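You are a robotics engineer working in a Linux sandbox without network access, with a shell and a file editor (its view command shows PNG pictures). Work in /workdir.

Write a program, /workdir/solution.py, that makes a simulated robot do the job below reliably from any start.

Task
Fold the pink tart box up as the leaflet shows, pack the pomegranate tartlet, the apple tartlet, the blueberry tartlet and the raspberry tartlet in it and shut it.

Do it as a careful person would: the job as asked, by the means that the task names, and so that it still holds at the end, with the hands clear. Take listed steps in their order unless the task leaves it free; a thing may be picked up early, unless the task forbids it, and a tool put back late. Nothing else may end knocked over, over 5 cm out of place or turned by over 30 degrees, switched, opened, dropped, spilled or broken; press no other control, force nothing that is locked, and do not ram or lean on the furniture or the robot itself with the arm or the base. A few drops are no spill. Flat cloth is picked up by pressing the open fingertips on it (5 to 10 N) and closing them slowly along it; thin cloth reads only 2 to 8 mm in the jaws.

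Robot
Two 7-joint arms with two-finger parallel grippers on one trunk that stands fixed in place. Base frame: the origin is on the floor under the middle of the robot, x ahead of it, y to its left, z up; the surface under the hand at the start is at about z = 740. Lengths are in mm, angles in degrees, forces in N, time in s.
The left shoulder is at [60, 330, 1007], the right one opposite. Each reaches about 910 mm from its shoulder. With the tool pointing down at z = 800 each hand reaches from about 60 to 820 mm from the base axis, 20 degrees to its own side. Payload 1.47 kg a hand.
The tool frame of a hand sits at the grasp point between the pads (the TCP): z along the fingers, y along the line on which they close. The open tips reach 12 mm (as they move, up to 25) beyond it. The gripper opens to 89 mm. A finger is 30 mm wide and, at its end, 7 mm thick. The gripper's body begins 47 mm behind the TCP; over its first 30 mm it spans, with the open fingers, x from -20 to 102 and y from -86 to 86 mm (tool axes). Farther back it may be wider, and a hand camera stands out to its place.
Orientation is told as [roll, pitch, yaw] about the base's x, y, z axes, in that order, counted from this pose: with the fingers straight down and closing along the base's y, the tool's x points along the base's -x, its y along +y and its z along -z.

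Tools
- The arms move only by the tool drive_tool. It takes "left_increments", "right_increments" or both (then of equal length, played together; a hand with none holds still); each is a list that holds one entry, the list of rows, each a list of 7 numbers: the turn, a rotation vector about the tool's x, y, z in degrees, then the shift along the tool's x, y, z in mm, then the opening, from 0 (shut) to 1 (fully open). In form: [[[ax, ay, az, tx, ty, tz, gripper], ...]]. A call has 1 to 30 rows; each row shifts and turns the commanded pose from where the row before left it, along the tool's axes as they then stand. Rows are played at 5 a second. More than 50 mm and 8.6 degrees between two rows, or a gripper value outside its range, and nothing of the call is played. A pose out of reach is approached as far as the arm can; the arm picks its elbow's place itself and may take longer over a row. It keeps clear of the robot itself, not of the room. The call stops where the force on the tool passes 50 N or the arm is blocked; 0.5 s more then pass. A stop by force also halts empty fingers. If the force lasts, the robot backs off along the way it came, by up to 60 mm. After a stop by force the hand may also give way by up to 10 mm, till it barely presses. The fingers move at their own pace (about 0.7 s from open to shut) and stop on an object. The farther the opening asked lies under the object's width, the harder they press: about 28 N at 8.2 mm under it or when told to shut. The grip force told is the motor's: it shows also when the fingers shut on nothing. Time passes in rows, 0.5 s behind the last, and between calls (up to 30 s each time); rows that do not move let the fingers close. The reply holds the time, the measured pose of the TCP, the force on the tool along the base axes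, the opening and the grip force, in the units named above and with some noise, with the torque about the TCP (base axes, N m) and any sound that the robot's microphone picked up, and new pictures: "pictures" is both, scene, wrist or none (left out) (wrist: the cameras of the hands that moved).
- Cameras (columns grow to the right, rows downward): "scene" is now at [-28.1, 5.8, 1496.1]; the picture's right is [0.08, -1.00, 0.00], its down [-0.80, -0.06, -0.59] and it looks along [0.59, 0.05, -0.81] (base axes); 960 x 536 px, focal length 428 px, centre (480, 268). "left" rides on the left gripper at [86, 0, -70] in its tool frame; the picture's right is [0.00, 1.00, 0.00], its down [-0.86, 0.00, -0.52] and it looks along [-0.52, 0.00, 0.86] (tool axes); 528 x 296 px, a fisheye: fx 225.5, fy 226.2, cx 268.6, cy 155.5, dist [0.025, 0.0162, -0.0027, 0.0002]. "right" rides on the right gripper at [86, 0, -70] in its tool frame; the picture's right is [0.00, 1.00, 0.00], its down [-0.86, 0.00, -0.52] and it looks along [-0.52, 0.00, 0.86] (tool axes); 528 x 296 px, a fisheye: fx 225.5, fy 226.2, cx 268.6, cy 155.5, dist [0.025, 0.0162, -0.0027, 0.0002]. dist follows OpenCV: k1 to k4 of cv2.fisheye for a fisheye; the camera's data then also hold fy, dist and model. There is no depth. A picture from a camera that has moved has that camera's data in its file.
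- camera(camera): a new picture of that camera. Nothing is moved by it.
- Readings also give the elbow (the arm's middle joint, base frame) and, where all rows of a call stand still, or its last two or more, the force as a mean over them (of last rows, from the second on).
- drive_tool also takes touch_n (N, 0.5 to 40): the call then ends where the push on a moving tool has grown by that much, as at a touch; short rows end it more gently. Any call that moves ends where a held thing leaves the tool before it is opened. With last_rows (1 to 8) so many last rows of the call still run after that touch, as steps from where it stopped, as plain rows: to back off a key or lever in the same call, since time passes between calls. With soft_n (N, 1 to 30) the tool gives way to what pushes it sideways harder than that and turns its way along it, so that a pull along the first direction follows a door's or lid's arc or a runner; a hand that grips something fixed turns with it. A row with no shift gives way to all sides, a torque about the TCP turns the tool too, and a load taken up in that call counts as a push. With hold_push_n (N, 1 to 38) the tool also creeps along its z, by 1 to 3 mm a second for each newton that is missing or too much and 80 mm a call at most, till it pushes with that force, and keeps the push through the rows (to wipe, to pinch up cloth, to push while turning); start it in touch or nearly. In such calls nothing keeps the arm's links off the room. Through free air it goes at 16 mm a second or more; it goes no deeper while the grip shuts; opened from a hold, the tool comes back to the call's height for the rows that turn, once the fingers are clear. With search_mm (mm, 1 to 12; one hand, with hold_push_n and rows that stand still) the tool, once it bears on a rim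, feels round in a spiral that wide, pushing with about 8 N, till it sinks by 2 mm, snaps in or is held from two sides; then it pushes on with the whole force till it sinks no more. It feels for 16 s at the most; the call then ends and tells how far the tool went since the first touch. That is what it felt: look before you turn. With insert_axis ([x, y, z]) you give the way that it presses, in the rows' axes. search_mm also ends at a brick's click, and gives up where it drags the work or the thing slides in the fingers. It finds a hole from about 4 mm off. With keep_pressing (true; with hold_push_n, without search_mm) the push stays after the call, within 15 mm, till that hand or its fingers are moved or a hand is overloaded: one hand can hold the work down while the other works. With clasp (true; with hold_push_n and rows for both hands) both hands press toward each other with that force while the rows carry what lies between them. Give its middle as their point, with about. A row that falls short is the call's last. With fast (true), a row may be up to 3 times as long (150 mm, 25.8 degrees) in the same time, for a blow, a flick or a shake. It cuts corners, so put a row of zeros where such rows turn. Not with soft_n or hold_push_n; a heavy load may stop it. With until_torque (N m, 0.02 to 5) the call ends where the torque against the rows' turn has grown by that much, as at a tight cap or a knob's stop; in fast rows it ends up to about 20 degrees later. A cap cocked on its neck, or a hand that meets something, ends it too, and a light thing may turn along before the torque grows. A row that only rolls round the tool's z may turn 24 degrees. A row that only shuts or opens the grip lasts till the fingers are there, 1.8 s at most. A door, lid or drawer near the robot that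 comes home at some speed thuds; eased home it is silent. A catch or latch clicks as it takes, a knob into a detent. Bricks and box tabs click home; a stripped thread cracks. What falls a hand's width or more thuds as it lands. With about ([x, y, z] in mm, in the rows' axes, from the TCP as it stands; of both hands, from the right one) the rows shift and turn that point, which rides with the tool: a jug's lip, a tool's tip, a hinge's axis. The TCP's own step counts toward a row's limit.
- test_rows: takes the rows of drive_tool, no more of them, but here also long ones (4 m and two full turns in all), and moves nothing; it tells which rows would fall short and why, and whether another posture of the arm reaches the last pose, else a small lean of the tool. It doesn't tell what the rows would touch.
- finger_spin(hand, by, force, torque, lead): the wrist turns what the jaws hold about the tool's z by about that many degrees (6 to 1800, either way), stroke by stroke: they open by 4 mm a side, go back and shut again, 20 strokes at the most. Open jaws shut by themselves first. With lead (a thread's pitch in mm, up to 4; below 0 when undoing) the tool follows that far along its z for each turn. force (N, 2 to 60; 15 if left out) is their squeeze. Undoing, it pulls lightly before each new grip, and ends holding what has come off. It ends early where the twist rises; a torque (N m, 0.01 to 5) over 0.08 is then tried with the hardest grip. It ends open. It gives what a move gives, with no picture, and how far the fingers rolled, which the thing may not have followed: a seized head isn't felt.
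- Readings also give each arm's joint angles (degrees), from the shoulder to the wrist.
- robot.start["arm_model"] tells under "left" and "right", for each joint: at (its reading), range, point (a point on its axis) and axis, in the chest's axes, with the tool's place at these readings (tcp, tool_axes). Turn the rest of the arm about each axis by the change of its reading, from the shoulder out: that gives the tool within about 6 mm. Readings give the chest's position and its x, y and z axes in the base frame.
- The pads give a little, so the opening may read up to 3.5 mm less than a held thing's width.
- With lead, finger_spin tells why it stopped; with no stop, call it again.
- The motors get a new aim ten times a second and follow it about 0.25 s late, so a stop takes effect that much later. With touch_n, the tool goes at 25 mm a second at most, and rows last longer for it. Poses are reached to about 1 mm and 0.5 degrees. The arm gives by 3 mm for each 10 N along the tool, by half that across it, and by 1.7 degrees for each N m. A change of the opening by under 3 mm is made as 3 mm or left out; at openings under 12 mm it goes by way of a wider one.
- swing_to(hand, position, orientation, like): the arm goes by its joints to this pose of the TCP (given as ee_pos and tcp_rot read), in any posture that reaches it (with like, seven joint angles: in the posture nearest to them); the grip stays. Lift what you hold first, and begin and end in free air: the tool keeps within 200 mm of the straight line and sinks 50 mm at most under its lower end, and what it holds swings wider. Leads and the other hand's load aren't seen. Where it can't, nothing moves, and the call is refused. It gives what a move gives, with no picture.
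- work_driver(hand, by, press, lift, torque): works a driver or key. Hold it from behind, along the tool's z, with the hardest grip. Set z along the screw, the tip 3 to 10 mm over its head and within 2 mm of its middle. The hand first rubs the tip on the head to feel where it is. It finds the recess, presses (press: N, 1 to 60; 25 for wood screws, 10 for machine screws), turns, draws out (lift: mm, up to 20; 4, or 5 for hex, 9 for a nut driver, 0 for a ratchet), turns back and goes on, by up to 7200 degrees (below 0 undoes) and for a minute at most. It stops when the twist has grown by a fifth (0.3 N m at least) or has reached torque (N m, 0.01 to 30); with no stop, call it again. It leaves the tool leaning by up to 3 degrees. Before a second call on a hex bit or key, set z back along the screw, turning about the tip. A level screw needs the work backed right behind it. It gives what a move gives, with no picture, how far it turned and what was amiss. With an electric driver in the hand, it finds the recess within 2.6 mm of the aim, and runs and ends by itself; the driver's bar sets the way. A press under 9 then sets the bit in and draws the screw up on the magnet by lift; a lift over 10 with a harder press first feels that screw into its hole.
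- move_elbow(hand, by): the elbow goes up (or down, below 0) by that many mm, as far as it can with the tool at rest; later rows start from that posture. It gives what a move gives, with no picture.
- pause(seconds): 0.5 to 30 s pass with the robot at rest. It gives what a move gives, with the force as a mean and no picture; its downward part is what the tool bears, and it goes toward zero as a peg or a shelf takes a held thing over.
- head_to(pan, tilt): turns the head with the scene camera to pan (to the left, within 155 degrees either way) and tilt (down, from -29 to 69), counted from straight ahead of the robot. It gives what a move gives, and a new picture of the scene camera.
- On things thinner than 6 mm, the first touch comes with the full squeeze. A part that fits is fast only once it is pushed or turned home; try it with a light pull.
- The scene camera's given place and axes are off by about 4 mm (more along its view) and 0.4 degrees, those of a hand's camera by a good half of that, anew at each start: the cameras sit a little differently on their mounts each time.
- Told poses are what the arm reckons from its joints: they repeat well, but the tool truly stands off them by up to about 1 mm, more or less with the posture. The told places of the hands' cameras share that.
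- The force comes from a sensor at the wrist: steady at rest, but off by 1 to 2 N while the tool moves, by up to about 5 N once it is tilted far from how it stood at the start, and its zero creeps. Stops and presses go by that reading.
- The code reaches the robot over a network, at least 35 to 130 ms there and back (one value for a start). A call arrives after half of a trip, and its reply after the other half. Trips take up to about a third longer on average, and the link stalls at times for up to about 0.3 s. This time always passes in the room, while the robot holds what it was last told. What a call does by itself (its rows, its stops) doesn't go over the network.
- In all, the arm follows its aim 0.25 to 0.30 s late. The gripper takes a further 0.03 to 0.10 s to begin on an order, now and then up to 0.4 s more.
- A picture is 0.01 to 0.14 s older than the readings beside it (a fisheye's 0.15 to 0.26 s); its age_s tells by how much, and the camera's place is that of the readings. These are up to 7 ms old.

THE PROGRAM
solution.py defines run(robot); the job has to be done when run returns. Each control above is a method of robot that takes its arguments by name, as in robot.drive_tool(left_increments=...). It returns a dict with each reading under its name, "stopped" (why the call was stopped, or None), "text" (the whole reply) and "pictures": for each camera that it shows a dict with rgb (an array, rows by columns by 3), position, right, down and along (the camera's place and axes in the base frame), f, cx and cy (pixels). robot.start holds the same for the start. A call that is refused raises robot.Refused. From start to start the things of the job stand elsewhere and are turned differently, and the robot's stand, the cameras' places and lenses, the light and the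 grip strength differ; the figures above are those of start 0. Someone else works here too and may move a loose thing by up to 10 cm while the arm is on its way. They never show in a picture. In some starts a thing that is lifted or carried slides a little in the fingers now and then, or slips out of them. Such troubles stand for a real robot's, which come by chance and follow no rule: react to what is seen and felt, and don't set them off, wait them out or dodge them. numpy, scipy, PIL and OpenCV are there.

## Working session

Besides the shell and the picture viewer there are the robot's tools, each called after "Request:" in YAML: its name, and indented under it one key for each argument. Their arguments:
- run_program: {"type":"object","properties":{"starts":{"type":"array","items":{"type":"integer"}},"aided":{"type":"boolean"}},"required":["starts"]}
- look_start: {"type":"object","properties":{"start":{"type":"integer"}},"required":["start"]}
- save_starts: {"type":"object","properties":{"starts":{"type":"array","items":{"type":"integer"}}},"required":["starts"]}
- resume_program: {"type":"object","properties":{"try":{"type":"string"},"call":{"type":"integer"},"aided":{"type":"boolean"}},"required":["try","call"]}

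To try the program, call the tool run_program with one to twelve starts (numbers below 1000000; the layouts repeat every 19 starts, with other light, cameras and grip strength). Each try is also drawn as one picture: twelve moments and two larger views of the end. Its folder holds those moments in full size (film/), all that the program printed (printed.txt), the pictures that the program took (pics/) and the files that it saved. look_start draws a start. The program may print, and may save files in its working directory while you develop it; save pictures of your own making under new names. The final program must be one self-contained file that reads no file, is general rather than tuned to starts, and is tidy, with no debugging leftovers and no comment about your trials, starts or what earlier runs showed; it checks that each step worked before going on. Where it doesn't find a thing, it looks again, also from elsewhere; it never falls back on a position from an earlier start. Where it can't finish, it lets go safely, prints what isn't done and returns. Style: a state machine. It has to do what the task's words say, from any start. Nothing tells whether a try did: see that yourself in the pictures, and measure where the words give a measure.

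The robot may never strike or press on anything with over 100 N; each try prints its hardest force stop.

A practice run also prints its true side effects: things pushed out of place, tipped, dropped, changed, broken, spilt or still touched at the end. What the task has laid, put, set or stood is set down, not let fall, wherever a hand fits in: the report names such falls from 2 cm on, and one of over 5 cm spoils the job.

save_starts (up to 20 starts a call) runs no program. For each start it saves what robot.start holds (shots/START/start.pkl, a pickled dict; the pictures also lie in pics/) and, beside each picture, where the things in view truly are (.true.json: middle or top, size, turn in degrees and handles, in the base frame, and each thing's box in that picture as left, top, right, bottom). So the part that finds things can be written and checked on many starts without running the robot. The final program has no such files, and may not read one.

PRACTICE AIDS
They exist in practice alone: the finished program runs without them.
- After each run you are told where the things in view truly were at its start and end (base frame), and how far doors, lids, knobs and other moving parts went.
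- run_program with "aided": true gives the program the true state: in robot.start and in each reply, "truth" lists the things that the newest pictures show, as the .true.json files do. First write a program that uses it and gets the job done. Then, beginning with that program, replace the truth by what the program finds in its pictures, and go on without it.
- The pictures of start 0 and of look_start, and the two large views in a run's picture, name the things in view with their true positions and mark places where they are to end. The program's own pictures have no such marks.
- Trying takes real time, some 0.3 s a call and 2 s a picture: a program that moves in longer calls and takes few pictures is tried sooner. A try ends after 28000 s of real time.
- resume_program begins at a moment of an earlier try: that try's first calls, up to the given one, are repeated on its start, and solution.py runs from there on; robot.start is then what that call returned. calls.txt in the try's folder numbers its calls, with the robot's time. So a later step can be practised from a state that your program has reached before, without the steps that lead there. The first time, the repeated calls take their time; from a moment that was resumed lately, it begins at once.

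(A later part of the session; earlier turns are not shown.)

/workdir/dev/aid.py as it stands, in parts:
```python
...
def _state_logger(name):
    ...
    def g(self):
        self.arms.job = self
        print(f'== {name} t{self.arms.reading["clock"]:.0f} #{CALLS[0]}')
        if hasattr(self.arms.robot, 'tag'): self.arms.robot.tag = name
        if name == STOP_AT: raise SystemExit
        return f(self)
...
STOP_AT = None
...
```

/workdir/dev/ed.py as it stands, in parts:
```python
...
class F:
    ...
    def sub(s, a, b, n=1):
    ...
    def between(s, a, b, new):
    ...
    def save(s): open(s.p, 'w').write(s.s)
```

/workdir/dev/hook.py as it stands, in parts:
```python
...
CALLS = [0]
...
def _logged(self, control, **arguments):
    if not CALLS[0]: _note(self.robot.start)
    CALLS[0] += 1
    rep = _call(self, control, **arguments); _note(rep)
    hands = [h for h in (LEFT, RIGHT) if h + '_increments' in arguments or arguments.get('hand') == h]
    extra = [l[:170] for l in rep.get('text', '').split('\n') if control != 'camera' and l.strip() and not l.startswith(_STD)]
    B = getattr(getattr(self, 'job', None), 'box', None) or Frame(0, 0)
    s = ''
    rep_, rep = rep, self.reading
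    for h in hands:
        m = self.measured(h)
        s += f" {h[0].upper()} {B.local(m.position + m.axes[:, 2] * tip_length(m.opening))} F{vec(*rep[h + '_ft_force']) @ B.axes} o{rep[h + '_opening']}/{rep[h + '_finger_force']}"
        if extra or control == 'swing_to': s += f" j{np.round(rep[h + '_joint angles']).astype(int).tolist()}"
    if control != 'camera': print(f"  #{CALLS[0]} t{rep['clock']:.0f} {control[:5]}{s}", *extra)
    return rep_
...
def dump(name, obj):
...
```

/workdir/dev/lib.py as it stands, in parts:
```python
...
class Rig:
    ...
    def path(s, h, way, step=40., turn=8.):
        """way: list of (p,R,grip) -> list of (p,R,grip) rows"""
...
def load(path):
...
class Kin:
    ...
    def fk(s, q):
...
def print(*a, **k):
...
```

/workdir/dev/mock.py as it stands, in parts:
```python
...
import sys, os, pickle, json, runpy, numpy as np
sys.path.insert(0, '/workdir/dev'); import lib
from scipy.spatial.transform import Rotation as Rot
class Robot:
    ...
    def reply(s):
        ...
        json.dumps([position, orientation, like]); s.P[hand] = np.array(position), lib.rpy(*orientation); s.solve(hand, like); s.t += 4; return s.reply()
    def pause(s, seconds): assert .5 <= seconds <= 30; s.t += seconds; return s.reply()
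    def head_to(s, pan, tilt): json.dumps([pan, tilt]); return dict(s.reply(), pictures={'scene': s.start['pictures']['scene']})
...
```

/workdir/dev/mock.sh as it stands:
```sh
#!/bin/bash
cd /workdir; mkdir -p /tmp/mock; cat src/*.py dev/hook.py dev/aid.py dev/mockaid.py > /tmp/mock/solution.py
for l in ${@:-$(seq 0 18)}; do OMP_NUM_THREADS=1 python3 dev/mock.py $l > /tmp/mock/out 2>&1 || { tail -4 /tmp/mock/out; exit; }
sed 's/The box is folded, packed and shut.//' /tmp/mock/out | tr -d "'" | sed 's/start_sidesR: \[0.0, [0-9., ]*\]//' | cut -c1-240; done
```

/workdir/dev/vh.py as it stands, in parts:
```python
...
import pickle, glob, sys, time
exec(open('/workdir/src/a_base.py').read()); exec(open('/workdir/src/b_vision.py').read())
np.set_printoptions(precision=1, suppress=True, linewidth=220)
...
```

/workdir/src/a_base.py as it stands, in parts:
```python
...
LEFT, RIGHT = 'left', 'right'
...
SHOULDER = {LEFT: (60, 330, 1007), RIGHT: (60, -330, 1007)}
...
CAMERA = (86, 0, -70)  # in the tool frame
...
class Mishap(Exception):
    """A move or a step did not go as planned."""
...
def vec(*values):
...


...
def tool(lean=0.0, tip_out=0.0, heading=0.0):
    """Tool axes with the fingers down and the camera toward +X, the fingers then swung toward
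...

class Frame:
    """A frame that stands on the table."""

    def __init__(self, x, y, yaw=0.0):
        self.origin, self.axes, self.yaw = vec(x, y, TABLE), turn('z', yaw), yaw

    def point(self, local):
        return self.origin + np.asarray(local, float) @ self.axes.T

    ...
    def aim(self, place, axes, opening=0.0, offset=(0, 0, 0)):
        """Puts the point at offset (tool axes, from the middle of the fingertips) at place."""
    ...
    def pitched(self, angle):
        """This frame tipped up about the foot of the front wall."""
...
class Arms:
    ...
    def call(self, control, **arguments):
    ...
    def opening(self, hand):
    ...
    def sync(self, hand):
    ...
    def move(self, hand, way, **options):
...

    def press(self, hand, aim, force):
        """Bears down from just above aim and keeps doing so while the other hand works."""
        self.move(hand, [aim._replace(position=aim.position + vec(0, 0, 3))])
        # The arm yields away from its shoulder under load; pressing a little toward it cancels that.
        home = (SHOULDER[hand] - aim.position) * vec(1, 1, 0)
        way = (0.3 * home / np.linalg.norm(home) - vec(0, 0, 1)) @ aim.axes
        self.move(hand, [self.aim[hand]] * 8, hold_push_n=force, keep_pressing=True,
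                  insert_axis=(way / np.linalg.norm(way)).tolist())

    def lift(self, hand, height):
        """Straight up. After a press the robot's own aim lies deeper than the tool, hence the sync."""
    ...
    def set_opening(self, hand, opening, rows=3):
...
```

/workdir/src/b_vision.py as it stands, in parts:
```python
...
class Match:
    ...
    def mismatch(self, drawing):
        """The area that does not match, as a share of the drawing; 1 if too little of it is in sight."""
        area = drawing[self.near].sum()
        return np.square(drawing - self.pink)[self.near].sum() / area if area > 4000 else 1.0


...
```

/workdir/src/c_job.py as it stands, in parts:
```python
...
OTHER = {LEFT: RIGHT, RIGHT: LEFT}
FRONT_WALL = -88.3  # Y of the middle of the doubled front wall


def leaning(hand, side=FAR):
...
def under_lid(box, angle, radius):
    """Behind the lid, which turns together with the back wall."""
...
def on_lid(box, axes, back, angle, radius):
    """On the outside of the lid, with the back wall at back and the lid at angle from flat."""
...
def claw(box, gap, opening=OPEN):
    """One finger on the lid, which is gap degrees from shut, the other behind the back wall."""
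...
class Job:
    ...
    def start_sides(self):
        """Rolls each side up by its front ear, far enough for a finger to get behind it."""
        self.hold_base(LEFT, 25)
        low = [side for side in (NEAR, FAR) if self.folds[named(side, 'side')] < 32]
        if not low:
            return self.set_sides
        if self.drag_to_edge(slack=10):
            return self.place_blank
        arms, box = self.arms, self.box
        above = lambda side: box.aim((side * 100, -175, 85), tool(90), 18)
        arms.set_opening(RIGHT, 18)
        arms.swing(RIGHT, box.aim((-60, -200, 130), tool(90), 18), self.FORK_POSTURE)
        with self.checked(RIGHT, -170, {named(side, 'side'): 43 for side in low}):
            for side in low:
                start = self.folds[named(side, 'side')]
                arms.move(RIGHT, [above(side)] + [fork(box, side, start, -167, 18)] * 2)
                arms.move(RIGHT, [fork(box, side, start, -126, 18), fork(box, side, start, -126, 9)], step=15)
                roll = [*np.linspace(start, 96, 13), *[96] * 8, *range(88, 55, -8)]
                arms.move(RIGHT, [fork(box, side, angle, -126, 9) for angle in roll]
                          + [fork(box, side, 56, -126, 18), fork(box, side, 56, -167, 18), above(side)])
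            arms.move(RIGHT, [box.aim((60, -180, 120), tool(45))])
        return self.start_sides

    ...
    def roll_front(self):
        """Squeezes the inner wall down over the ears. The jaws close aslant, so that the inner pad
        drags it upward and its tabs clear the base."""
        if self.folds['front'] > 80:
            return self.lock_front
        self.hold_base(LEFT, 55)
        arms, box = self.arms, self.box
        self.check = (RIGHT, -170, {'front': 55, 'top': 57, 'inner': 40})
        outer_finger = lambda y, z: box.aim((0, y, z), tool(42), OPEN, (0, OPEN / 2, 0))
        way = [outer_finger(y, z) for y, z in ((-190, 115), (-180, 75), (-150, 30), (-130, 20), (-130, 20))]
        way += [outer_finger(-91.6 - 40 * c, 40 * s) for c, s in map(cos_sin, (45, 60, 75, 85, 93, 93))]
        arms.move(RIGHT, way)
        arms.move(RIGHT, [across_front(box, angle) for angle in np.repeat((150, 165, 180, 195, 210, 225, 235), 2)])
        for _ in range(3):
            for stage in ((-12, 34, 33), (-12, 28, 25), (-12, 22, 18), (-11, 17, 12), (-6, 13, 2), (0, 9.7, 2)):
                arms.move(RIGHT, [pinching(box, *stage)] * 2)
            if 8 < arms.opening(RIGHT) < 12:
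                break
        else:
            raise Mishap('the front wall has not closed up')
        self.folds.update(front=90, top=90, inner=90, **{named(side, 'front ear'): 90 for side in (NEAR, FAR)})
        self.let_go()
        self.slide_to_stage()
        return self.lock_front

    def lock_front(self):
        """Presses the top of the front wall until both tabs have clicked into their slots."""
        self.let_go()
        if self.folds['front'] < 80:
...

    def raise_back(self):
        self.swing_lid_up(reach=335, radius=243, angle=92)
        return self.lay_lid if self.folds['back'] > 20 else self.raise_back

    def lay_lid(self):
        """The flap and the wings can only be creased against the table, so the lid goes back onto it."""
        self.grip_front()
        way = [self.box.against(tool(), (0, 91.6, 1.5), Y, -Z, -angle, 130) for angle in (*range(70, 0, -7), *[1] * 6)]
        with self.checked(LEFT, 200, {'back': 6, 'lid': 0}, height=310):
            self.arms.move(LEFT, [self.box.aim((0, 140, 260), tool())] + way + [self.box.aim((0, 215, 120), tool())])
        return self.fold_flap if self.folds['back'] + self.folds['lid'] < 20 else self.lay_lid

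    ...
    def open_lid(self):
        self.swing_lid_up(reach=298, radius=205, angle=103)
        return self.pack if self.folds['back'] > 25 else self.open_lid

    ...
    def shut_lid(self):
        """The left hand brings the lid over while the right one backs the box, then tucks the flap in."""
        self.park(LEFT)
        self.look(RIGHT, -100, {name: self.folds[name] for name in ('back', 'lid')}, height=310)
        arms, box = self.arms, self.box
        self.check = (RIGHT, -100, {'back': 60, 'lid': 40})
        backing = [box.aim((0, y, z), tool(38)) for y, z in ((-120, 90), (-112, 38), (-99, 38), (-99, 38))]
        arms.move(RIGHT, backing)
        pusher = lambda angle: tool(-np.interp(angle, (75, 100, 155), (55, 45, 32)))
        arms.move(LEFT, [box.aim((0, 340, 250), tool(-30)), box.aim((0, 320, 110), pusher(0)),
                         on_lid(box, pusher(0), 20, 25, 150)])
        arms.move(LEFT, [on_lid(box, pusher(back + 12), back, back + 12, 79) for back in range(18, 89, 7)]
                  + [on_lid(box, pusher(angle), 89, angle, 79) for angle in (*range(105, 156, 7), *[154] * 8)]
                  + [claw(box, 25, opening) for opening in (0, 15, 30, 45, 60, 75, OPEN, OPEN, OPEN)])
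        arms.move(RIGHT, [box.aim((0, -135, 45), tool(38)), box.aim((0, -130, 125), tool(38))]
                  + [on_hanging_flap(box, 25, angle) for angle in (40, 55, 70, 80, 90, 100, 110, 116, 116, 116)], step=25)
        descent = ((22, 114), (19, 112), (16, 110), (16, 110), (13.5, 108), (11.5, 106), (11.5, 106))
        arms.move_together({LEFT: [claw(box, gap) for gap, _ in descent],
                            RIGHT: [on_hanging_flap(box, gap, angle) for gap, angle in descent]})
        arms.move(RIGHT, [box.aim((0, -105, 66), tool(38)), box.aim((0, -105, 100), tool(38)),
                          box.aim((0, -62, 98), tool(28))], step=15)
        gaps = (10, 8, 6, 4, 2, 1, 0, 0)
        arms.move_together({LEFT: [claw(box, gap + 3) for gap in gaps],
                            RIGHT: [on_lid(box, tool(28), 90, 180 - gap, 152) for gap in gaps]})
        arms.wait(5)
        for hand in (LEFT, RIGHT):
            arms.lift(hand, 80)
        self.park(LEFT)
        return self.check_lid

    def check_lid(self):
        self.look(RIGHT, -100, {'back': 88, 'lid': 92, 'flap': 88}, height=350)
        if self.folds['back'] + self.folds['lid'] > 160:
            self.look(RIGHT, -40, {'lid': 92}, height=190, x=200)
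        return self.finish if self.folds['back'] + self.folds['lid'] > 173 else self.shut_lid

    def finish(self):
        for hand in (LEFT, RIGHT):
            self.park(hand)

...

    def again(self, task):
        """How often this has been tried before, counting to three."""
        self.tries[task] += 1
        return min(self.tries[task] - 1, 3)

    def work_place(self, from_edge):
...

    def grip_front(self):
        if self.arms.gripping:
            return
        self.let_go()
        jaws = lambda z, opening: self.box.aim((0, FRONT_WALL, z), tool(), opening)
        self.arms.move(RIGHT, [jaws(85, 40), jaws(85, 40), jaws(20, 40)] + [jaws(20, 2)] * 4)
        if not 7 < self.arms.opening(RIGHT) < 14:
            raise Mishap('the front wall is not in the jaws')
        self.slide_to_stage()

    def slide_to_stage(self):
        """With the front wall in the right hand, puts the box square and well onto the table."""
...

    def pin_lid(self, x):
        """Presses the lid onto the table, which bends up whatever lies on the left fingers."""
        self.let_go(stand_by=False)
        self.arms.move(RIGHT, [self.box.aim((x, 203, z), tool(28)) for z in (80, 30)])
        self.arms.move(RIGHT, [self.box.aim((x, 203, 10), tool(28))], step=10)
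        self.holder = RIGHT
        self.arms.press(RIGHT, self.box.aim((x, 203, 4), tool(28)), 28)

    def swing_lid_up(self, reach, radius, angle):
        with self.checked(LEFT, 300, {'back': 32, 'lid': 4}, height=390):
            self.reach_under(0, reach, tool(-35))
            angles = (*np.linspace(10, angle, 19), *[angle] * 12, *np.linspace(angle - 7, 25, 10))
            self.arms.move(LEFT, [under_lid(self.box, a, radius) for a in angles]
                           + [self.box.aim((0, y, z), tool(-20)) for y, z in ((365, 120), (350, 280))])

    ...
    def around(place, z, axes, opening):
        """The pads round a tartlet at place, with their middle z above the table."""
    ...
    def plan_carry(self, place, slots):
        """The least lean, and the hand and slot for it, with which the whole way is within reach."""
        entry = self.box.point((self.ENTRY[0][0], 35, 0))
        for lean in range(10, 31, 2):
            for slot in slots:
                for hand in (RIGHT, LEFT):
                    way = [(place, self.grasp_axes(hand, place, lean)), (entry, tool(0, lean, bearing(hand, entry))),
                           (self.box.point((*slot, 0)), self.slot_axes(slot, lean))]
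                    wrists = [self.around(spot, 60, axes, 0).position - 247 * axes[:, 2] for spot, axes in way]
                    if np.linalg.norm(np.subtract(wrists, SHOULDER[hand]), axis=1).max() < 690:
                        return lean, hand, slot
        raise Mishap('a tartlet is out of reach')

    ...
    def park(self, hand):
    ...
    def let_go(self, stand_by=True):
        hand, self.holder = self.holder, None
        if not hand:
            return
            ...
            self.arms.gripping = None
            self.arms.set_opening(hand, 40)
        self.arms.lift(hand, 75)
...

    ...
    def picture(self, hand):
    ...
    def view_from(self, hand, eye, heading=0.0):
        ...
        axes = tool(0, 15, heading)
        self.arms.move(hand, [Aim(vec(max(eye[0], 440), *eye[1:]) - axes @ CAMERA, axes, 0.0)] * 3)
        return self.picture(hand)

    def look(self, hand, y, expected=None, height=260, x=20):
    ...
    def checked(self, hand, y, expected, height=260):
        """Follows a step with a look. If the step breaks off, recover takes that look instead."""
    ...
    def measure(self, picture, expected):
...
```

```bash
cd /workdir; sed -n '/^class Kin/,/^def /p' dev/lib.py | head -50; python - <<'E'
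import pickle, sys, numpy as np
sys.path.insert(0,'dev'); import lib
np.set_printoptions(precision=0, suppress=True, linewidth=200)
s=pickle.load(open('shots/7/start.pkl','rb'))
for j in s['arm_model']['left']['joints'] if isinstance(s['arm_model']['left'],dict) and 'joints' in s['arm_model']['left'] else [s['arm_model']['left']]: print(j)
K=lib.Kin(s,'left')
for q in ([-60,73,67,130,-51,25,36],[-109,94,91,168,-73,82,36],[116,-62,-108,146,-13,11,9],[-6,16,16,138,80,52,-58],[-30,59,81,136,-83,57,59],[63,35,-8,107,5,29,8]):
    f=K.fk(np.array(q,float)); print(q, 'tcp',f[0],'elbow',f[2][3],'wrist',f[2][5])
E
```

```text
class Kin:
    def __init__(s, start, h):
        m = start['arm_model'][h]; A = np.array(start['chest axes']).T; o = np.array(start['chest position'])
        s.q0 = np.array(m['at']); s.lim = np.array(m['range'])
        s.pt = np.array(m['point']) @ A.T + o; s.ax = np.array(m['axis']) @ A.T; s.ax /= np.linalg.norm(s.ax, axis=1)[:, None]
        s.p = A @ np.array(m['tcp']) + o; s.R = Rot.from_matrix(A @ np.array(m['tool_axes']).T).as_matrix()
    def fk(s, q):
        R, t = np.eye(3), np.zeros(3); P, A = [], []
        Rs = Rot.from_rotvec(s.ax * np.radians(q - s.q0)[:, None]).as_matrix()
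        for i in range(7):
            P.append(R @ s.pt[i] + t); A.append(R @ s.ax[i])
            t = t + R @ (s.pt[i] - Rs[i] @ s.pt[i]); R = R @ Rs[i]
        return R @ s.p + t, R @ s.R, np.array(P), np.array(A)
    def ik(s, p, R, q, pull=None, n=80):
        q = np.array(q, float); pull = q.copy() if pull is None else np.array(pull, float)
        for it in range(n):
            p1, R1, P, A = s.fk(q)
            e = np.r_[(p - p1) / 300, Rot.from_matrix(R @ R1.T).as_rotvec()]
            J = np.vstack([np.cross(A, p1 - P).T / 300, A.T])
            Ji = J.T @ np.linalg.inv(J @ J.T + 1e-4 * np.eye(6))
            z = np.radians(pull - q) * V(1, .3, 1, .1, .5, .1, 0) * (.3 if it < n - 15 else 0)
            d = Ji @ e + z - Ji @ (J @ z); d *= min(1, .3 / (np.abs(d).max() + 1e-9))
            q = q + np.degrees(d); q[6] = (q[6] + 180) % 360 - 180; q[:6] = np.clip(q[:6], s.lim[:6, 0], s.lim[:6, 1])
        return q, np.linalg.norm(e)

def tipz(o): return 12 + np.sqrt(55**2 - (o / 2 - 9)**2) - 42.04
{'at': [11.37, 4.29, 20.32, 108.04, -1.6, 67.99, -147.68], 'range': [[-175.0, 175.0], [-116.0, 118.0], [-175.0, 175.0], [-3.0, 181.0], [-175.0, 175.0], [-95.0, 178.0], [-175.0, 175.0]], 'point': [[60.0, 330.0, 0.0], [60.0, 330.0, 0.0], [81.5, 325.7, 292.2], [126.0, 298.1, 288.5], [420.3, 115.1, 231.7], [420.3, 115.1, 231.7], [484.5, 74.6, 134.6]], 'axis': [[0.0, 0.0, -1.0], [0.1971, 0.9804, 0.0], [-0.0734, 0.0147, -0.9972], [0.5243, 0.8511, -0.026], [-0.784, 0.4944, 0.3755], [0.5334, 0.8459, -0.0001], [0.0007, -0.0003, 1.0]], 'slides': [False, False, False, False, False, False, False], 'tcp': [484.4, 74.7, -15.2], 'tool_axes': [[-1.0, -0.0014, 0.0007], [-0.0014, 1.0, 0.0003], [-0.0007, 0.0003, -1.0]]}
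[-60, 73, 67, 130, -51, 25, 36] tcp [497. 104. 764.] elbow [ 245.  554. 1073.] wrist [435. 308. 909.]
[-109, 94, 91, 168, -73, 82, 36] tcp [263. 228. 797.] elbow [ 14. 624. 988.] wrist [ 257.  371. 1012.]
[116, -62, -108, 146, -13, 11, 9] tcp [439.  76. 815.] elbow [ 221.  548. 1130.] wrist [363. 283. 947.]
[-6, 16, 16, 138, 80, 52, -58] tcp [451. 103. 815.] elbow [ 190.  329. 1275.] wrist [ 406.  273. 1004.]
[-30, 59, 81, 136, -83, 57, 59] tcp [342. -12. 776.] elbow [ 307.  413. 1151.] wrist [ 330.   91. 1012.]
[63, 35, -8, 107, 5, 29, 8] tcp [ 403. -160.  766.] elbow [ 162.  146. 1217.] wrist [328. -72. 997.]
```

```bash
cd /workdir; sed -n '/#269 /,/#300 /p' runs/030_start124/log.txt | cut -c1-175; cat dev/ed.py
```

```text
"""tiny editing helpers"""
class F:
    def __init__(s, p): s.p = '/workdir/' + p; s.s = open(s.p).read()
    def sub(s, a, b, n=1):
        assert s.s.count(a) == n, (s.s.count(a), a); s.s = s.s.replace(a, b); return s
    def between(s, a, b, new):
        i = s.s.index(a); j = s.s.index(b, i); s.s = s.s[:i] + new + s.s[j:]; return s
    def save(s): open(s.p, 'w').write(s.s)
```

```bash
cd /workdir; n=$(grep -n '^  #276 ' runs/030_start124/log.txt | cut -d: -f1); sed -n "$((n-10)),$((n+32))p" runs/030_start124/log.txt | cut -c1-165
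```

```text
  #266 t551 drive L [ 35.5 -35.7 219.6] F[0.3 0.1 0. ] o78.0/0.0
  #267 t554 drive L [-26.2 492.9 261. ] F[ 0.3  0.  -0.1] o0.0/20.8
  #268 t558 drive R [264.4  29.4 218.9] F[0.3 0.5 0. ] o77.6/0.1
   tartlets r[757.3 -65.4   8. ]e[1.3 0.6] missing ['p', 'a', 'b']
  #270 t560 drive R [265.4  29.9  88.4] F[0.4 0.8 0.1] o77.6/0.2
   tartlets r[755.7 -64.3   8. ]e[-0.3  1.7] missing ['p', 'a', 'b']
  #272 t561 drive R [264.6  31.1  60.3] F[ 0.3  0.9 -0.1] o67.6/0.0
  #273 t564 drive R [264.9  30.8  18.8] F[0.1 0.5 0. ] o67.6/0.1
  #274 t565 drive R [265.3  30.9  17. ] F[0.1 0.7 0. ] o59.6/0.1
  #275 t566 drive R [265.8  31.2  15.5] F[0.4 0.5 1.2] o47.6/2.0
  #276 t568 drive R [265.6  31.6  54.8] F[ 0.6  0.7 -0.2] o46.4/0.1 j[15, 56, 10, 63, -12, 49, 6] stopped in row 5 (right hand): the held thing left the tool; the co
pack: stopped in row 5 (right hand): the held thing left the tool; the commanded pose is now the measured one
== recover t568 #276
  #277 t569 drive R [264.9  31.4  57.5] F[ 0.4  0.7 -0.2] o62.4/0.0
  #278 t571 drive R [252.4  27.  111.3] F[0.5 0.8 0.2] o62.4/0.1
  #279 t572 drive R [251.9  27.3 249.2] F[ 0.5  0.9 -0.2] o62.4/0.0
  #280 t575 drive R [-37.7 -60.7 247.3] F[ 0.5  0.5 -0.1] o0.0/22.7
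   box [493.  -93.6] -0.0 m1 err [1.  0.4] -0.0 tilt 0
== pack t575 #281
  #282 t579 drive R [ -22.1 -356.   261.4] F[0.5 0.7 0. ] o0.0/22.7
  #283 t582 drive L [198.3 182.6 227.1] F[ 0.1 -0.1  0. ] o0.0/20.1
   tartlets r[757.3 -62.2   8. ]e[ 2.3 -0.2] missing ['p', 'a', 'b']
  #285 t585 drive L [-23.  493.5 260.1] F[ 0.3  0.  -0.3] o0.0/20.2
  #286 t589 drive R [265.9  32.2 220. ] F[ 0.6  0.5 -0.1] o77.6/0.0
   tartlets r[757.  -61.2   8. ]e[2.  0.8] missing ['p', 'a', 'b']
  #288 t591 drive R [265.9  32.4  89.8] F[ 0.4  0.5 -0.1] o77.6/0.1
   tartlets r[755.4 -61.5   8. ]e[0.4 0.5] missing ['p', 'a', 'b']
  #290 t592 drive R [264.5  33.   61.6] F[-0.   0.6 -0.2] o67.6/0.0
  #291 t595 drive R [265.4  33.   21. ] F[ 0.5  0.6 -0.1] o67.6/0.0
  #292 t596 drive R [265.8  33.   19. ] F[ 0.6  0.5 -0.1] o59.6/0.3
  #293 t598 drive R [266.3  33.2  17.6] F[0.4 0.7 1. ] o48.0/1.3
  #294 t599 drive R [266.2  33.1  55.8] F[ 0.1  0.9 -0.4] o47.6/1.9
  #295 t603 drive R [38.5 38.1 69.6] F[ 0.6  0.3 -0.6] o47.6/1.9
  #296 t604 drive R [38.1 37.5 23.2] F[ 0.5  0.5 -0.4] o47.6/1.6
  #297 t606 drive R [38.2 37.6  8.9] F[0.4 0.7 0.9] o47.6/2.7
  #298 t607 drive R [37.7 37.1 11.4] F[ 0.6  0.5 -0.1] o62.4/0.1
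  #299 t610 drive R [ 36.9  36.5 146.1] F[0.4 0.4 0.3] o78.4/0.0
   tartlets r[528.6 -59.5   0. ]e[ 0.6 -0.5] missing ['p', 'a', 'b']
== pack t610 #300
== pack t610 #300
== shut_lid t610 #300
  #301 t612 drive R [-37.6 -99.7 198.6] F[ 0.6  0.5 -0.2] o0.0/22.9
   box [492.3 -93. ] -0.0 m1 err [0.3 1. ] -0.0 tilt 0 back=34 lid=5
```

```bash
cd /workdir; cat > /tmp/e.py <<'E'
import sys; sys.path.insert(0,'/workdir/dev')
from ed import F
a=F('src/a_base.py')
a.sub('''    def press(self, hand, aim, force):''','''    def raise_elbow(self, hand):
        """Leaning the tool to and fro lets the elbow sink, and with it the wrist toward the table."""
        reach = wrist(self.aim[hand]) - SHOULDER[hand]
        elbow, up = (v - reach * (v @ reach) / (reach @ reach)
                     for v in (vec(*self.reading[hand + '_elbow']) - SHOULDER[hand], Z))
        room = np.linalg.norm(elbow) * np.linalg.norm(up) - elbow[2]
        if room > 25:
            with contextlib.suppress(Mishap):
                self.call('move_elbow', hand=hand, by=float(room))
            self.sync(hand)

    def press(self, hand, aim, force):''')
a.sub('''class Frame:''','''def wrist(aim):
    return aim.position - 247 * aim.axes[:, 2]


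class Frame:''')
a.save()
b=F('src/b_vision.py'); b.sub('area > 4000','area > 2500').save()
c=F('src/c_job.py')
c.sub('''wrists = [self.around(spot, 60, axes, 0).position - 247 * axes[:, 2] for spot, axes in way]''','''wrists = [wrist(self.around(spot, 60, axes, 0)) for spot, axes in way]''')
c.between('''        self.let_go()
        self.slide_to_stage()
        return self.lock_front''','''    def raise_back(self):''','''        return self.lock_front

    def lock_front(self):
        """The pads drag the inner wall down till both tabs click into their slots; a press sends them home."""
        if self.folds['front'] < 80:
            return self.roll_front
        arms, box = self.arms, self.box
        with self.checked(RIGHT, -150, {'front': 90, 'top': 90, 'inner': 90}):
            if not 8 < arms.opening(RIGHT) < 12:
                self.close_on_front()
            for force in (24, 29, 35):
                if arms.clicks < 2:
                    arms.move(RIGHT, [arms.aim[RIGHT]] * 8, hold_push_n=force)
            arms.set_opening(RIGHT, AJAR)
            arms.lift(RIGHT, 60)
            arms.move(RIGHT, [box.aim((0, FRONT_WALL, 80), tool(), opening) for opening in (AJAR, 0, 0, 0)])
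            arms.press(RIGHT, box.aim((0, FRONT_WALL, 55), tool()), 24)
            arms.lift(RIGHT, 50)
        if self.folds['front'] < 80 or (arms.clicks < 2 and self.again('locking') < 3):
            return self.lock_front
        self.folds.update(front=90, top=90, inner=90)
        return self.raise_back

''')
c.sub('''FRONT_WALL = -88.3  # Y of the middle of the doubled front wall
''','''FRONT_WALL = -88.3  # Y of the middle of the doubled front wall
AJAR = 28  # the opening of jaws that pass over that wall
''')
c.between('''    def grip_front(self):''','''    def pin_lid(self, x):''','''    def close_on_front(self):
        jaws = lambda z, opening: self.box.aim((0, FRONT_WALL, z), tool(), opening)
        self.arms.move(RIGHT, [jaws(85, AJAR), jaws(85, AJAR), jaws(20, AJAR)] + [jaws(20, 2)] * 4)
        if not 7 < self.arms.opening(RIGHT) < 14:
            raise Mishap('the front wall is not in the jaws')

    def grip_front(self):
        """Takes the front wall in the right hand and puts the box square and well onto the table."""
        if self.arms.gripping:
            return
        self.let_go()
        self.close_on_front()
        self.holder = self.arms.gripping = RIGHT
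        self.box = self.work_place(155)
        self.arms.move(RIGHT, [self.box.aim((0, FRONT_WALL, 20), tool(), 2)] * 2, step=20)

    def reach_under(self, x, y, axes, run_up=40):
        """Tips the box so that the lid leaves the table, and slips the left fingers under it."""
        self.grip_front()
        arms, box = self.arms, self.box
        arms.move(LEFT, [box.aim((x, y + run_up, 120), axes)])
        arms.raise_elbow(LEFT)
        arms.move(LEFT, [box.aim((x, y + run_up, 7), axes)])
        arms.move(RIGHT, [box.pitched(angle).aim((0, FRONT_WALL, 20), tool(), 2) for angle in (3, 6, 8, 8, 8)])
        arms.move(LEFT, [box.aim((x, y, 7), axes)], step=20)
        arms.move(RIGHT, [box.pitched(angle).aim((0, FRONT_WALL, 19), tool(), 2) for angle in (5, 2, 0, 0)])

''')
c.sub("self.reach_under(0, reach, tool(-35))","self.reach_under(0, reach, tool(-35), run_up=375 - reach)")
c.sub("self.arms.set_opening(hand, 40)","self.arms.set_opening(hand, AJAR)")
c.sub('''        self.swing_lid_up(reach=298, radius=205, angle=103)
        return self.pack if self.folds['back'] > 25 else self.open_lid''','''        self.swing_lid_up(reach=303, radius=205, angle=103)
        return self.pack if self.lid_angle() > 25 else self.open_lid''')
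c.sub("return self.fold_flap if self.folds['back'] + self.folds['lid'] < 20 else self.lay_lid","return self.fold_flap if self.lid_angle() < 20 else self.lay_lid")
c.between('''        arms, box = self.arms, self.box
        self.check = (RIGHT, -100, {'back': 60, 'lid': 40})''','''                  + [claw(box, 25, opening)''','''        if self.lid_angle() < 22:
            return self.open_lid
        arms, box, start = self.arms, self.box, min(self.lid_angle() - 16, 30)
        self.check = (RIGHT, -100, {'back': 60, 'lid': 40})
        backing = [box.aim((0, y, z), tool(38)) for y, z in ((-120, 90), (-112, 38), (-99, 38), (-99, 38))]
        arms.move(RIGHT, backing)
        arms.move(LEFT, [box.aim((0, 360, 250), tool(-30))])
        arms.raise_elbow(LEFT)
        pusher = lambda angle: tool(-np.interp(angle, (100, 155), (45, 32)))
        arms.move(LEFT, [under_lid(box, start - 5, 265)] + [under_lid(box, a, 205) for a in np.linspace(start, 97, 15)])
        arms.move(LEFT, [on_lid(box, pusher(angle), 89, angle, 79) for angle in (*range(105, 156, 7), *[154] * 8)]
''')
c.between('''        self.park(LEFT)
        return self.check_lid''','''    def finish(self):''','''        return self.check_lid

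    def check_lid(self):
        """The head's slanting view shows a lid that stands only a little ajar."""
        self.finish()
        self.measure(self.arms.picture('scene'), {'back': 88, 'lid': 92, 'flap': 88})
        return self.finish if self.lid_angle() > 173 else self.shut_lid

''')
c.sub('''    def again(self, task):''','''    def lid_angle(self):
        return self.folds['back'] + self.folds['lid']

    def again(self, task):''')
c.sub('''axes @ CAMERA, axes, 0.0)] * 3)
''','''axes @ CAMERA, axes, 0.0)] * 3)
        self.arms.raise_elbow(hand)
''')
c.save()
h=F('dev/hook.py')
h.sub('''if extra or control == 'swing_to': s += f" j{np.round(rep[h + '_joint angles']).astype(int).tolist()}"''','''s += f" e{rep[h + '_elbow'][2]:.0f}"
        if extra or control in ('swing_to', 'move_elbow'): s += f" j{np.round(rep[h + '_joint angles']).astype(int).tolist()}" + (f" by{arguments['by']:.0f}" if 'by' in arguments else '')''').save()
m=F('dev/mock.py')
m.sub("    def pause(s","    def move_elbow(s, hand, by): json.dumps(by); return s.reply()\n    def pause(s").save()
d=F('dev/aid.py')
d.sub("        if name == STOP_AT: raise SystemExit","        with open('states.pkl', 'ab') as sf: pickle.dump((name, CALLS[0], {k: ((*v.origin[:2], v.yaw) if k == 'box' and v else v) for k, v in vars(self).items() if k != 'arms'}, {h: tuple(a) for h, a in self.arms.aim.items()}, self.arms.clicks, self.arms.gripping), sf)\n        if name == STOP_AT: raise SystemExit").save()
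E
python /tmp/e.py; cat dev/mock.sh; dev/mk.sh src/*.py dev/hook.py dev/aid.py; dev/mock.sh 5 7 4
```

```text
#!/bin/bash
cd /workdir; mkdir -p /tmp/mock; cat src/*.py dev/hook.py dev/aid.py dev/mockaid.py > /tmp/mock/solution.py
for l in ${@:-$(seq 0 18)}; do OMP_NUM_THREADS=1 python3 dev/mock.py $l > /tmp/mock/out 2>&1 || { tail -4 /tmp/mock/out; exit; }
sed 's/The box is folded, packed and shut.//' /tmp/mock/out | tr -d "'" | sed 's/start_sidesR: \[0.0, [0-9., ]*\]//' | cut -c1-240; done
R10 R10 R10 R10 5 ok 552 244 {, fold_wingsL: [0.0, 393.9, 174.48, 75.51]} 
R10 R10 R10 R10 7 ok 552 250 {} 
R10 L10 L10 L10 4 ok 559 245 {} 
```

Request:
run_program:
  starts: [135,136,137,138,139,140,141,142,144,145,146,147]
  aided: true

```text
start 135: the program ran to its end; ended at 639 s after 312 calls; force stops 0; side effects: none; picture: runs/033_start135/film.png
truly, at the start (base frame, mm): pink tart box middle [455.0, -11.0, 741.0], turned 14.0 degrees; pomegranate tartlet middle [688.0, 68.0, 761.0], turned -93.0 degrees; pink tart box inside top [455.0, -9.0, 743.0], turned 14.0 degrees; apple tartlet middle [683.0, -24.0, 761.0], turned -53.0 degrees; blueberry tartlet middle [678.0, -115.0, 761.0], turned -13.0 degrees; raspberry tartlet middle [673.0, -207.0, 761.0], turned 27.0 degrees; pink tart box lid middle [398.0, 211.0, 741.0], turned to 0.0 degrees (shut 90.0, open 0.0); pink tart box back wall middle [426.0, 103.0, 741.0], turned to -0.0 degrees (shut 90.0, open 0.0); pink tart box right lid wing middle [496.0, 240.0, 741.0], turned to 0.0 degrees (shut 90.0, open 0.0); pink tart box left front ear middle [376.0, -153.0, 741.0], turned to -0.0 degrees (shut 90.0, open 0.0); pink tart box right back ear middle [535.0, 130.0, 741.0],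 turned to 0.0 degrees (shut 90.0, open 0.0); pink tart box inner wall middle [499.0, -180.0, 741.0], turned to -0.0 degrees (shut 90.0, open 0.0); pink tart box wall top middle [492.0, -153.0, 741.0], turned to -0.0 degrees (shut 90.0, open 0.0); pink tart box left lid wing middle [298.0, 189.0, 741.0], turned to 0.0 degrees (shut 90.0, open 0.0); pink tart box front wall middle [484.0, -125.0, 741.0], turned to -0.0 degrees (shut 90.0, open 0.0); pink tart box lid flap middle [371.0, 315.0, 741.0], turned to 0.0 degrees (shut 90.0, open 0.0)
truly, at the end (base frame, mm): pink tart box middle [440.0, -143.0, 741.0], turned 1.0 degrees; pomegranate tartlet middle [404.0, -108.0, 756.0], turned -112.0 degrees; pink tart box inside top [440.0, -141.0, 743.0], turned 1.0 degrees; apple tartlet middle [404.0, -176.0, 756.0], turned -33.0 degrees; blueberry tartlet middle [475.0, -176.0, 756.0], turned -78.0 degrees; raspberry tartlet middle [474.0, -103.0, 756.0], turned 61.0 degrees; lolly stick middle [570.0, 410.0, 795.0], turned -90.0 degrees; lolly stick middle [570.0, 455.0, 795.0], turned -90.0 degrees; lolly stick middle [620.0, 410.0, 795.0], turned -90.0 degrees; lolly stick middle [620.0, 455.0, 795.0], turned -90.0 degrees; stand post middle [570.0, 500.0, 793.0], turned -90.0 degrees; yellow mould lid middle [488.0, 422.0, 750.0], turned -90.0 degrees; red mould lid middle [410.0, 422.0, 750.0], turned -90.0 degrees; stand post middle [620.0, 500.0, 793.0], turned -90.0 degrees; blue mould lid middle [488.0, 500.0, 750.0], turned -90.0 degrees; green mould lid middle [410.0, 500.0, 750.0], turned -90.0 degrees
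truly, parts that move: pink tart box lid turns from 90 (shut) to 0 (open) degrees: 0 at the start, -2.8 to 92.3 on the way, 92.3 at the end; pink tart box back wall turns from 90 (shut) to 0 (open) degrees: -0 at the start, -0 to 90.5 on the way, 87.5 at the end; pink tart box right lid wing turns from 90 (shut) to 0 (open) degrees: 0 at the start, 0 to 142.2 on the way, 91.4 at the end; pink tart box left front ear turns from 90 (shut) to 0 (open) degrees: -0 at the start, -72.3 to 126.7 on the way, 89.6 at the end; pink tart box right back ear turns from 90 (shut) to 0 (open) degrees: 0 at the start, -51.3 to 156.5 on the way, 89.5 at the end; pink tart box inner wall turns from 90 (shut) to 0 (open) degrees: -0 at the start, -0 to 112.6 on the way, 93.1 at the end; pink tart box wall top turns from 90 (shut) to 0 (open) degrees: -0 at the start, -0 to 98.1 on the way, 86 at the end; pink tart box left lid wing turns from 90 (shut) to 0 (open) degrees: 0 at the start, 0 to 130.4 on the way, 90.2 at the end

start 136: the program ran to its end; ended at 626 s after 307 calls; force stops 0; side effects: none; picture: runs/033_start136/film.png
truly, at the start (base frame, mm): pink tart box middle [475.0, -59.0, 741.0], turned 24.0 degrees; pomegranate tartlet middle [678.0, 7.0, 761.0], turned -86.0 degrees; pink tart box inside top [474.0, -57.0, 743.0], turned 24.0 degrees; apple tartlet middle [685.0, -85.0, 761.0], turned -46.0 degrees; blueberry tartlet middle [692.0, -176.0, 761.0], turned -6.0 degrees; raspberry tartlet middle [700.0, -268.0, 761.0], turned 34.0 degrees; pink tart box inner wall middle [544.0, -219.0, 741.0], turned to -0.0 degrees (shut 90.0, open 0.0); pink tart box wall top middle [533.0, -193.0, 741.0], turned to -0.0 degrees (shut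 90.0, open 0.0); pink tart box front wall middle [522.0, -166.0, 741.0], turned to -0.0 degrees (shut 90.0, open 0.0); pink tart box left front ear middle [419.0, -211.0, 741.0], turned to -0.0 degrees (shut 90.0, open 0.0); pink tart box right front ear middle [624.0, -122.0, 741.0], turned to -0.0 degrees (shut 90.0, open 0.0); tart board middle [689.0, -131.0, 744.0], turned -86.0 degrees; pink tart box right back ear middle [531.0, 93.0, 741.0], turned to 0.0 degrees (shut 90.0, open 0.0); pink tart box back wall middle [428.0, 49.0, 741.0], turned to -0.0 degrees (shut 90.0, open 0.0); pink tart box right lid wing middle [475.0, 195.0, 741.0], turned to 0.0 degrees (shut 90.0, open 0.0); pink tart box right side middle [578.0, -14.0, 741.0], turned to -0.0 degrees (shut 90.0, open 0.0)
truly, at the end (base frame, mm): pink tart box middle [445.0, -198.0, 741.0], turned -1.0 degrees; pomegranate tartlet middle [409.0, -161.0, 756.0], turned -162.0 degrees; pink tart box inside top [445.0, -196.0, 743.0], turned -1.0 degrees; apple tartlet middle [408.0, -231.0, 756.0], turned -20.0 degrees; blueberry tartlet middle [479.0, -232.0, 756.0], turned -66.0 degrees; raspberry tartlet middle [479.0, -162.0, 756.0], turned 78.0 degrees; lolly stick middle [570.0, 405.0, 795.0], turned -90.0 degrees; lolly stick middle [570.0, 360.0, 795.0], turned -90.0 degrees; stand post middle [570.0, 450.0, 793.0], turned -90.0 degrees; lolly stick middle [620.0, 405.0, 795.0], turned -90.0 degrees; lolly stick middle [620.0, 360.0, 795.0], turned -90.0 degrees; yellow mould lid middle [488.0, 372.0, 750.0], turned -90.0 degrees; blue mould lid middle [488.0, 450.0, 750.0], turned -90.0 degrees; stand post middle [620.0, 450.0, 793.0], turned -90.0 degrees; red mould lid middle [410.0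, 372.0, 750.0], turned -90.0 degrees; pink tart box wall top middle [443.0, -286.0, 793.0], turned to 86.5 degrees (shut 90.0, open 0.0)
truly, parts that move: pink tart box inner wall turns from 90 (shut) to 0 (open) degrees: -0 at the start, -0 to 109.3 on the way, 92.6 at the end; pink tart box wall top turns from 90 (shut) to 0 (open) degrees: -0 at the start, -0 to 98 on the way, 86.5 at the end; pink tart box front wall turns from 90 (shut) to 0 (open) degrees: -0 at the start, -0 to 90.5 on the way, 89.4 at the end; pink tart box left front ear turns from 90 (shut) to 0 (open) degrees: -0 at the start, -71.5 to 126.4 on the way, 89.6 at the end; pink tart box right front ear turns from 90 (shut) to 0 (open) degrees: -0 at the start, -28.9 to 158.8 on the way, 89.6 at the end; pink tart box right back ear turns from 90 (shut) to 0 (open) degrees: 0 at the start, -28.9 to 158.1 on the way, 89.5 at the end; pink tart box back wall turns from 90 (shut) to 0 (open) degrees: -0 at the start, -0 to 90.5 on the way, 87.9 at the end; pink tart box right lid wing turns from 90 (shut) to 0 (open) degrees: 0 at the start, 0 to 143.3 on the way, 91.8 at the end

start 137: the program ran to its end; ended at 683 s after 329 calls; force stops 1, the hardest at 54 N; side effects: none; picture: runs/033_start137/film.png
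truly, at the start (base frame, mm): pink tart box middle [450.0, 39.0, 741.0], turned 2.0 degrees; pomegranate tartlet middle [692.0, 3.0, 761.0], turned 91.0 degrees; pink tart box inside top [450.0, 41.0, 743.0], turned 2.0 degrees; apple tartlet middle [691.0, 95.0, 761.0], turned 131.0 degrees; blueberry tartlet middle [689.0, 187.0, 761.0], turned 171.0 degrees; raspberry tartlet middle [688.0, 279.0, 761.0], turned -149.0 degrees; pink tart box wall top middle [456.0, -107.0, 741.0], turned to -0.0 degrees (shut 90.0, open 0.0); pink tart box inner wall middle [457.0, -135.0, 741.0], turned to 0.0 degrees (shut 90.0, open 0.0); pink tart box front wall middle [455.0, -78.0, 741.0], turned to -0.0 degrees (shut 90.0, open 0.0); lolly stick middle [570.0, 460.0, 795.0], turned -90.0 degrees; pink tart box left front ear middle [343.0, -83.0, 741.0], turned to -0.0 degrees (shut 90.0, open 0.0); pink tart box right front ear middle [567.0, -74.0, 741.0], turned to -0.0 degrees (shut 90.0, open 0.0); lolly stick middle [620.0, 460.0, 795.0], turned -90.0 degrees; pink tart box right lid wing middle [543.0, 275.0, 741.0], turned to 0.0 degrees (shut 90.0, open 0.0); pink tart box lid middle [442.0, 268.0, 741.0], turned to 0.0 degrees (shut 90.0, open 0.0); pink tart box lid flap middle [438.0, 375.0, 741.0], turned to 0.0 degrees (shut 90.0, open 0.0)
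truly, at the end (base frame, mm): pink tart box middle [441.0, -96.0, 741.0], turned 0.0 degrees; pomegranate tartlet middle [408.0, -62.0, 756.0], turned 14.0 degrees; pink tart box inside top [441.0, -94.0, 743.0], turned 0.0 degrees; apple tartlet middle [405.0, -129.0, 756.0], turned -169.0 degrees; blueberry tartlet middle [478.0, -132.0, 756.0], turned 142.0 degrees; raspberry tartlet middle [475.0, -61.0, 756.0], turned -101.0 degrees; lolly stick middle [570.0, 460.0, 795.0], turned -90.0 degrees; lolly stick middle [570.0, 505.0, 795.0], turned -90.0 degrees; lolly stick middle [620.0, 460.0, 795.0], turned -90.0 degrees; lolly stick middle [620.0, 505.0, 795.0], turned -90.0 degrees; yellow mould lid middle [488.0, 472.0, 750.0], turned -90.0 degrees; red mould lid middle [410.0, 472.0, 750.0], turned -90.0 degrees; stand post middle [570.0, 550.0, 793.0], turned -90.0 degrees; blue mould lid middle [488.0, 550.0, 750.0], turned -90.0 degrees; stand post middle [620.0, 550.0, 793.0], turned -90.0 degrees; drying block middle [595.0, 505.0, 753.0], turned -90.0 degrees
truly, parts that move: pink tart box wall top turns from 90 (shut) to 0 (open) degrees: -0 at the start, -0 to 98.2 on the way, 86.2 at the end; pink tart box inner wall turns from 90 (shut) to 0 (open) degrees: 0 at the start, 0 to 112.2 on the way, 93 at the end; pink tart box front wall turns from 90 (shut) to 0 (open) degrees: -0 at the start, -0 to 90.5 on the way, 89.4 at the end; pink tart box left front ear turns from 90 (shut) to 0 (open) degrees: -0 at the start, -74.9 to 126.5 on the way, 89.6 at the end; pink tart box right front ear turns from 90 (shut) to 0 (open) degrees: -0 at the start, -49.6 to 156.5 on the way, 89.6 at the end; pink tart box right lid wing turns from 90 (shut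) to 0 (open) degrees: 0 at the start, 0 to 140.3 on the way, 90.6 at the end; pink tart box lid turns from 90 (shut) to 0 (open) degrees: 0 at the start, -2.7 to 92.3 on the way, 92.3 at the end; pink tart box lid flap turns from 90 (shut) to 0 (open) degrees: 0 at the start, 0 to 98.8 on the way, 87.4 at the end

start 138: the program ran to its end; ended at 658 s after 327 calls; force stops 0; side effects: none; picture: runs/033_start138/film.png
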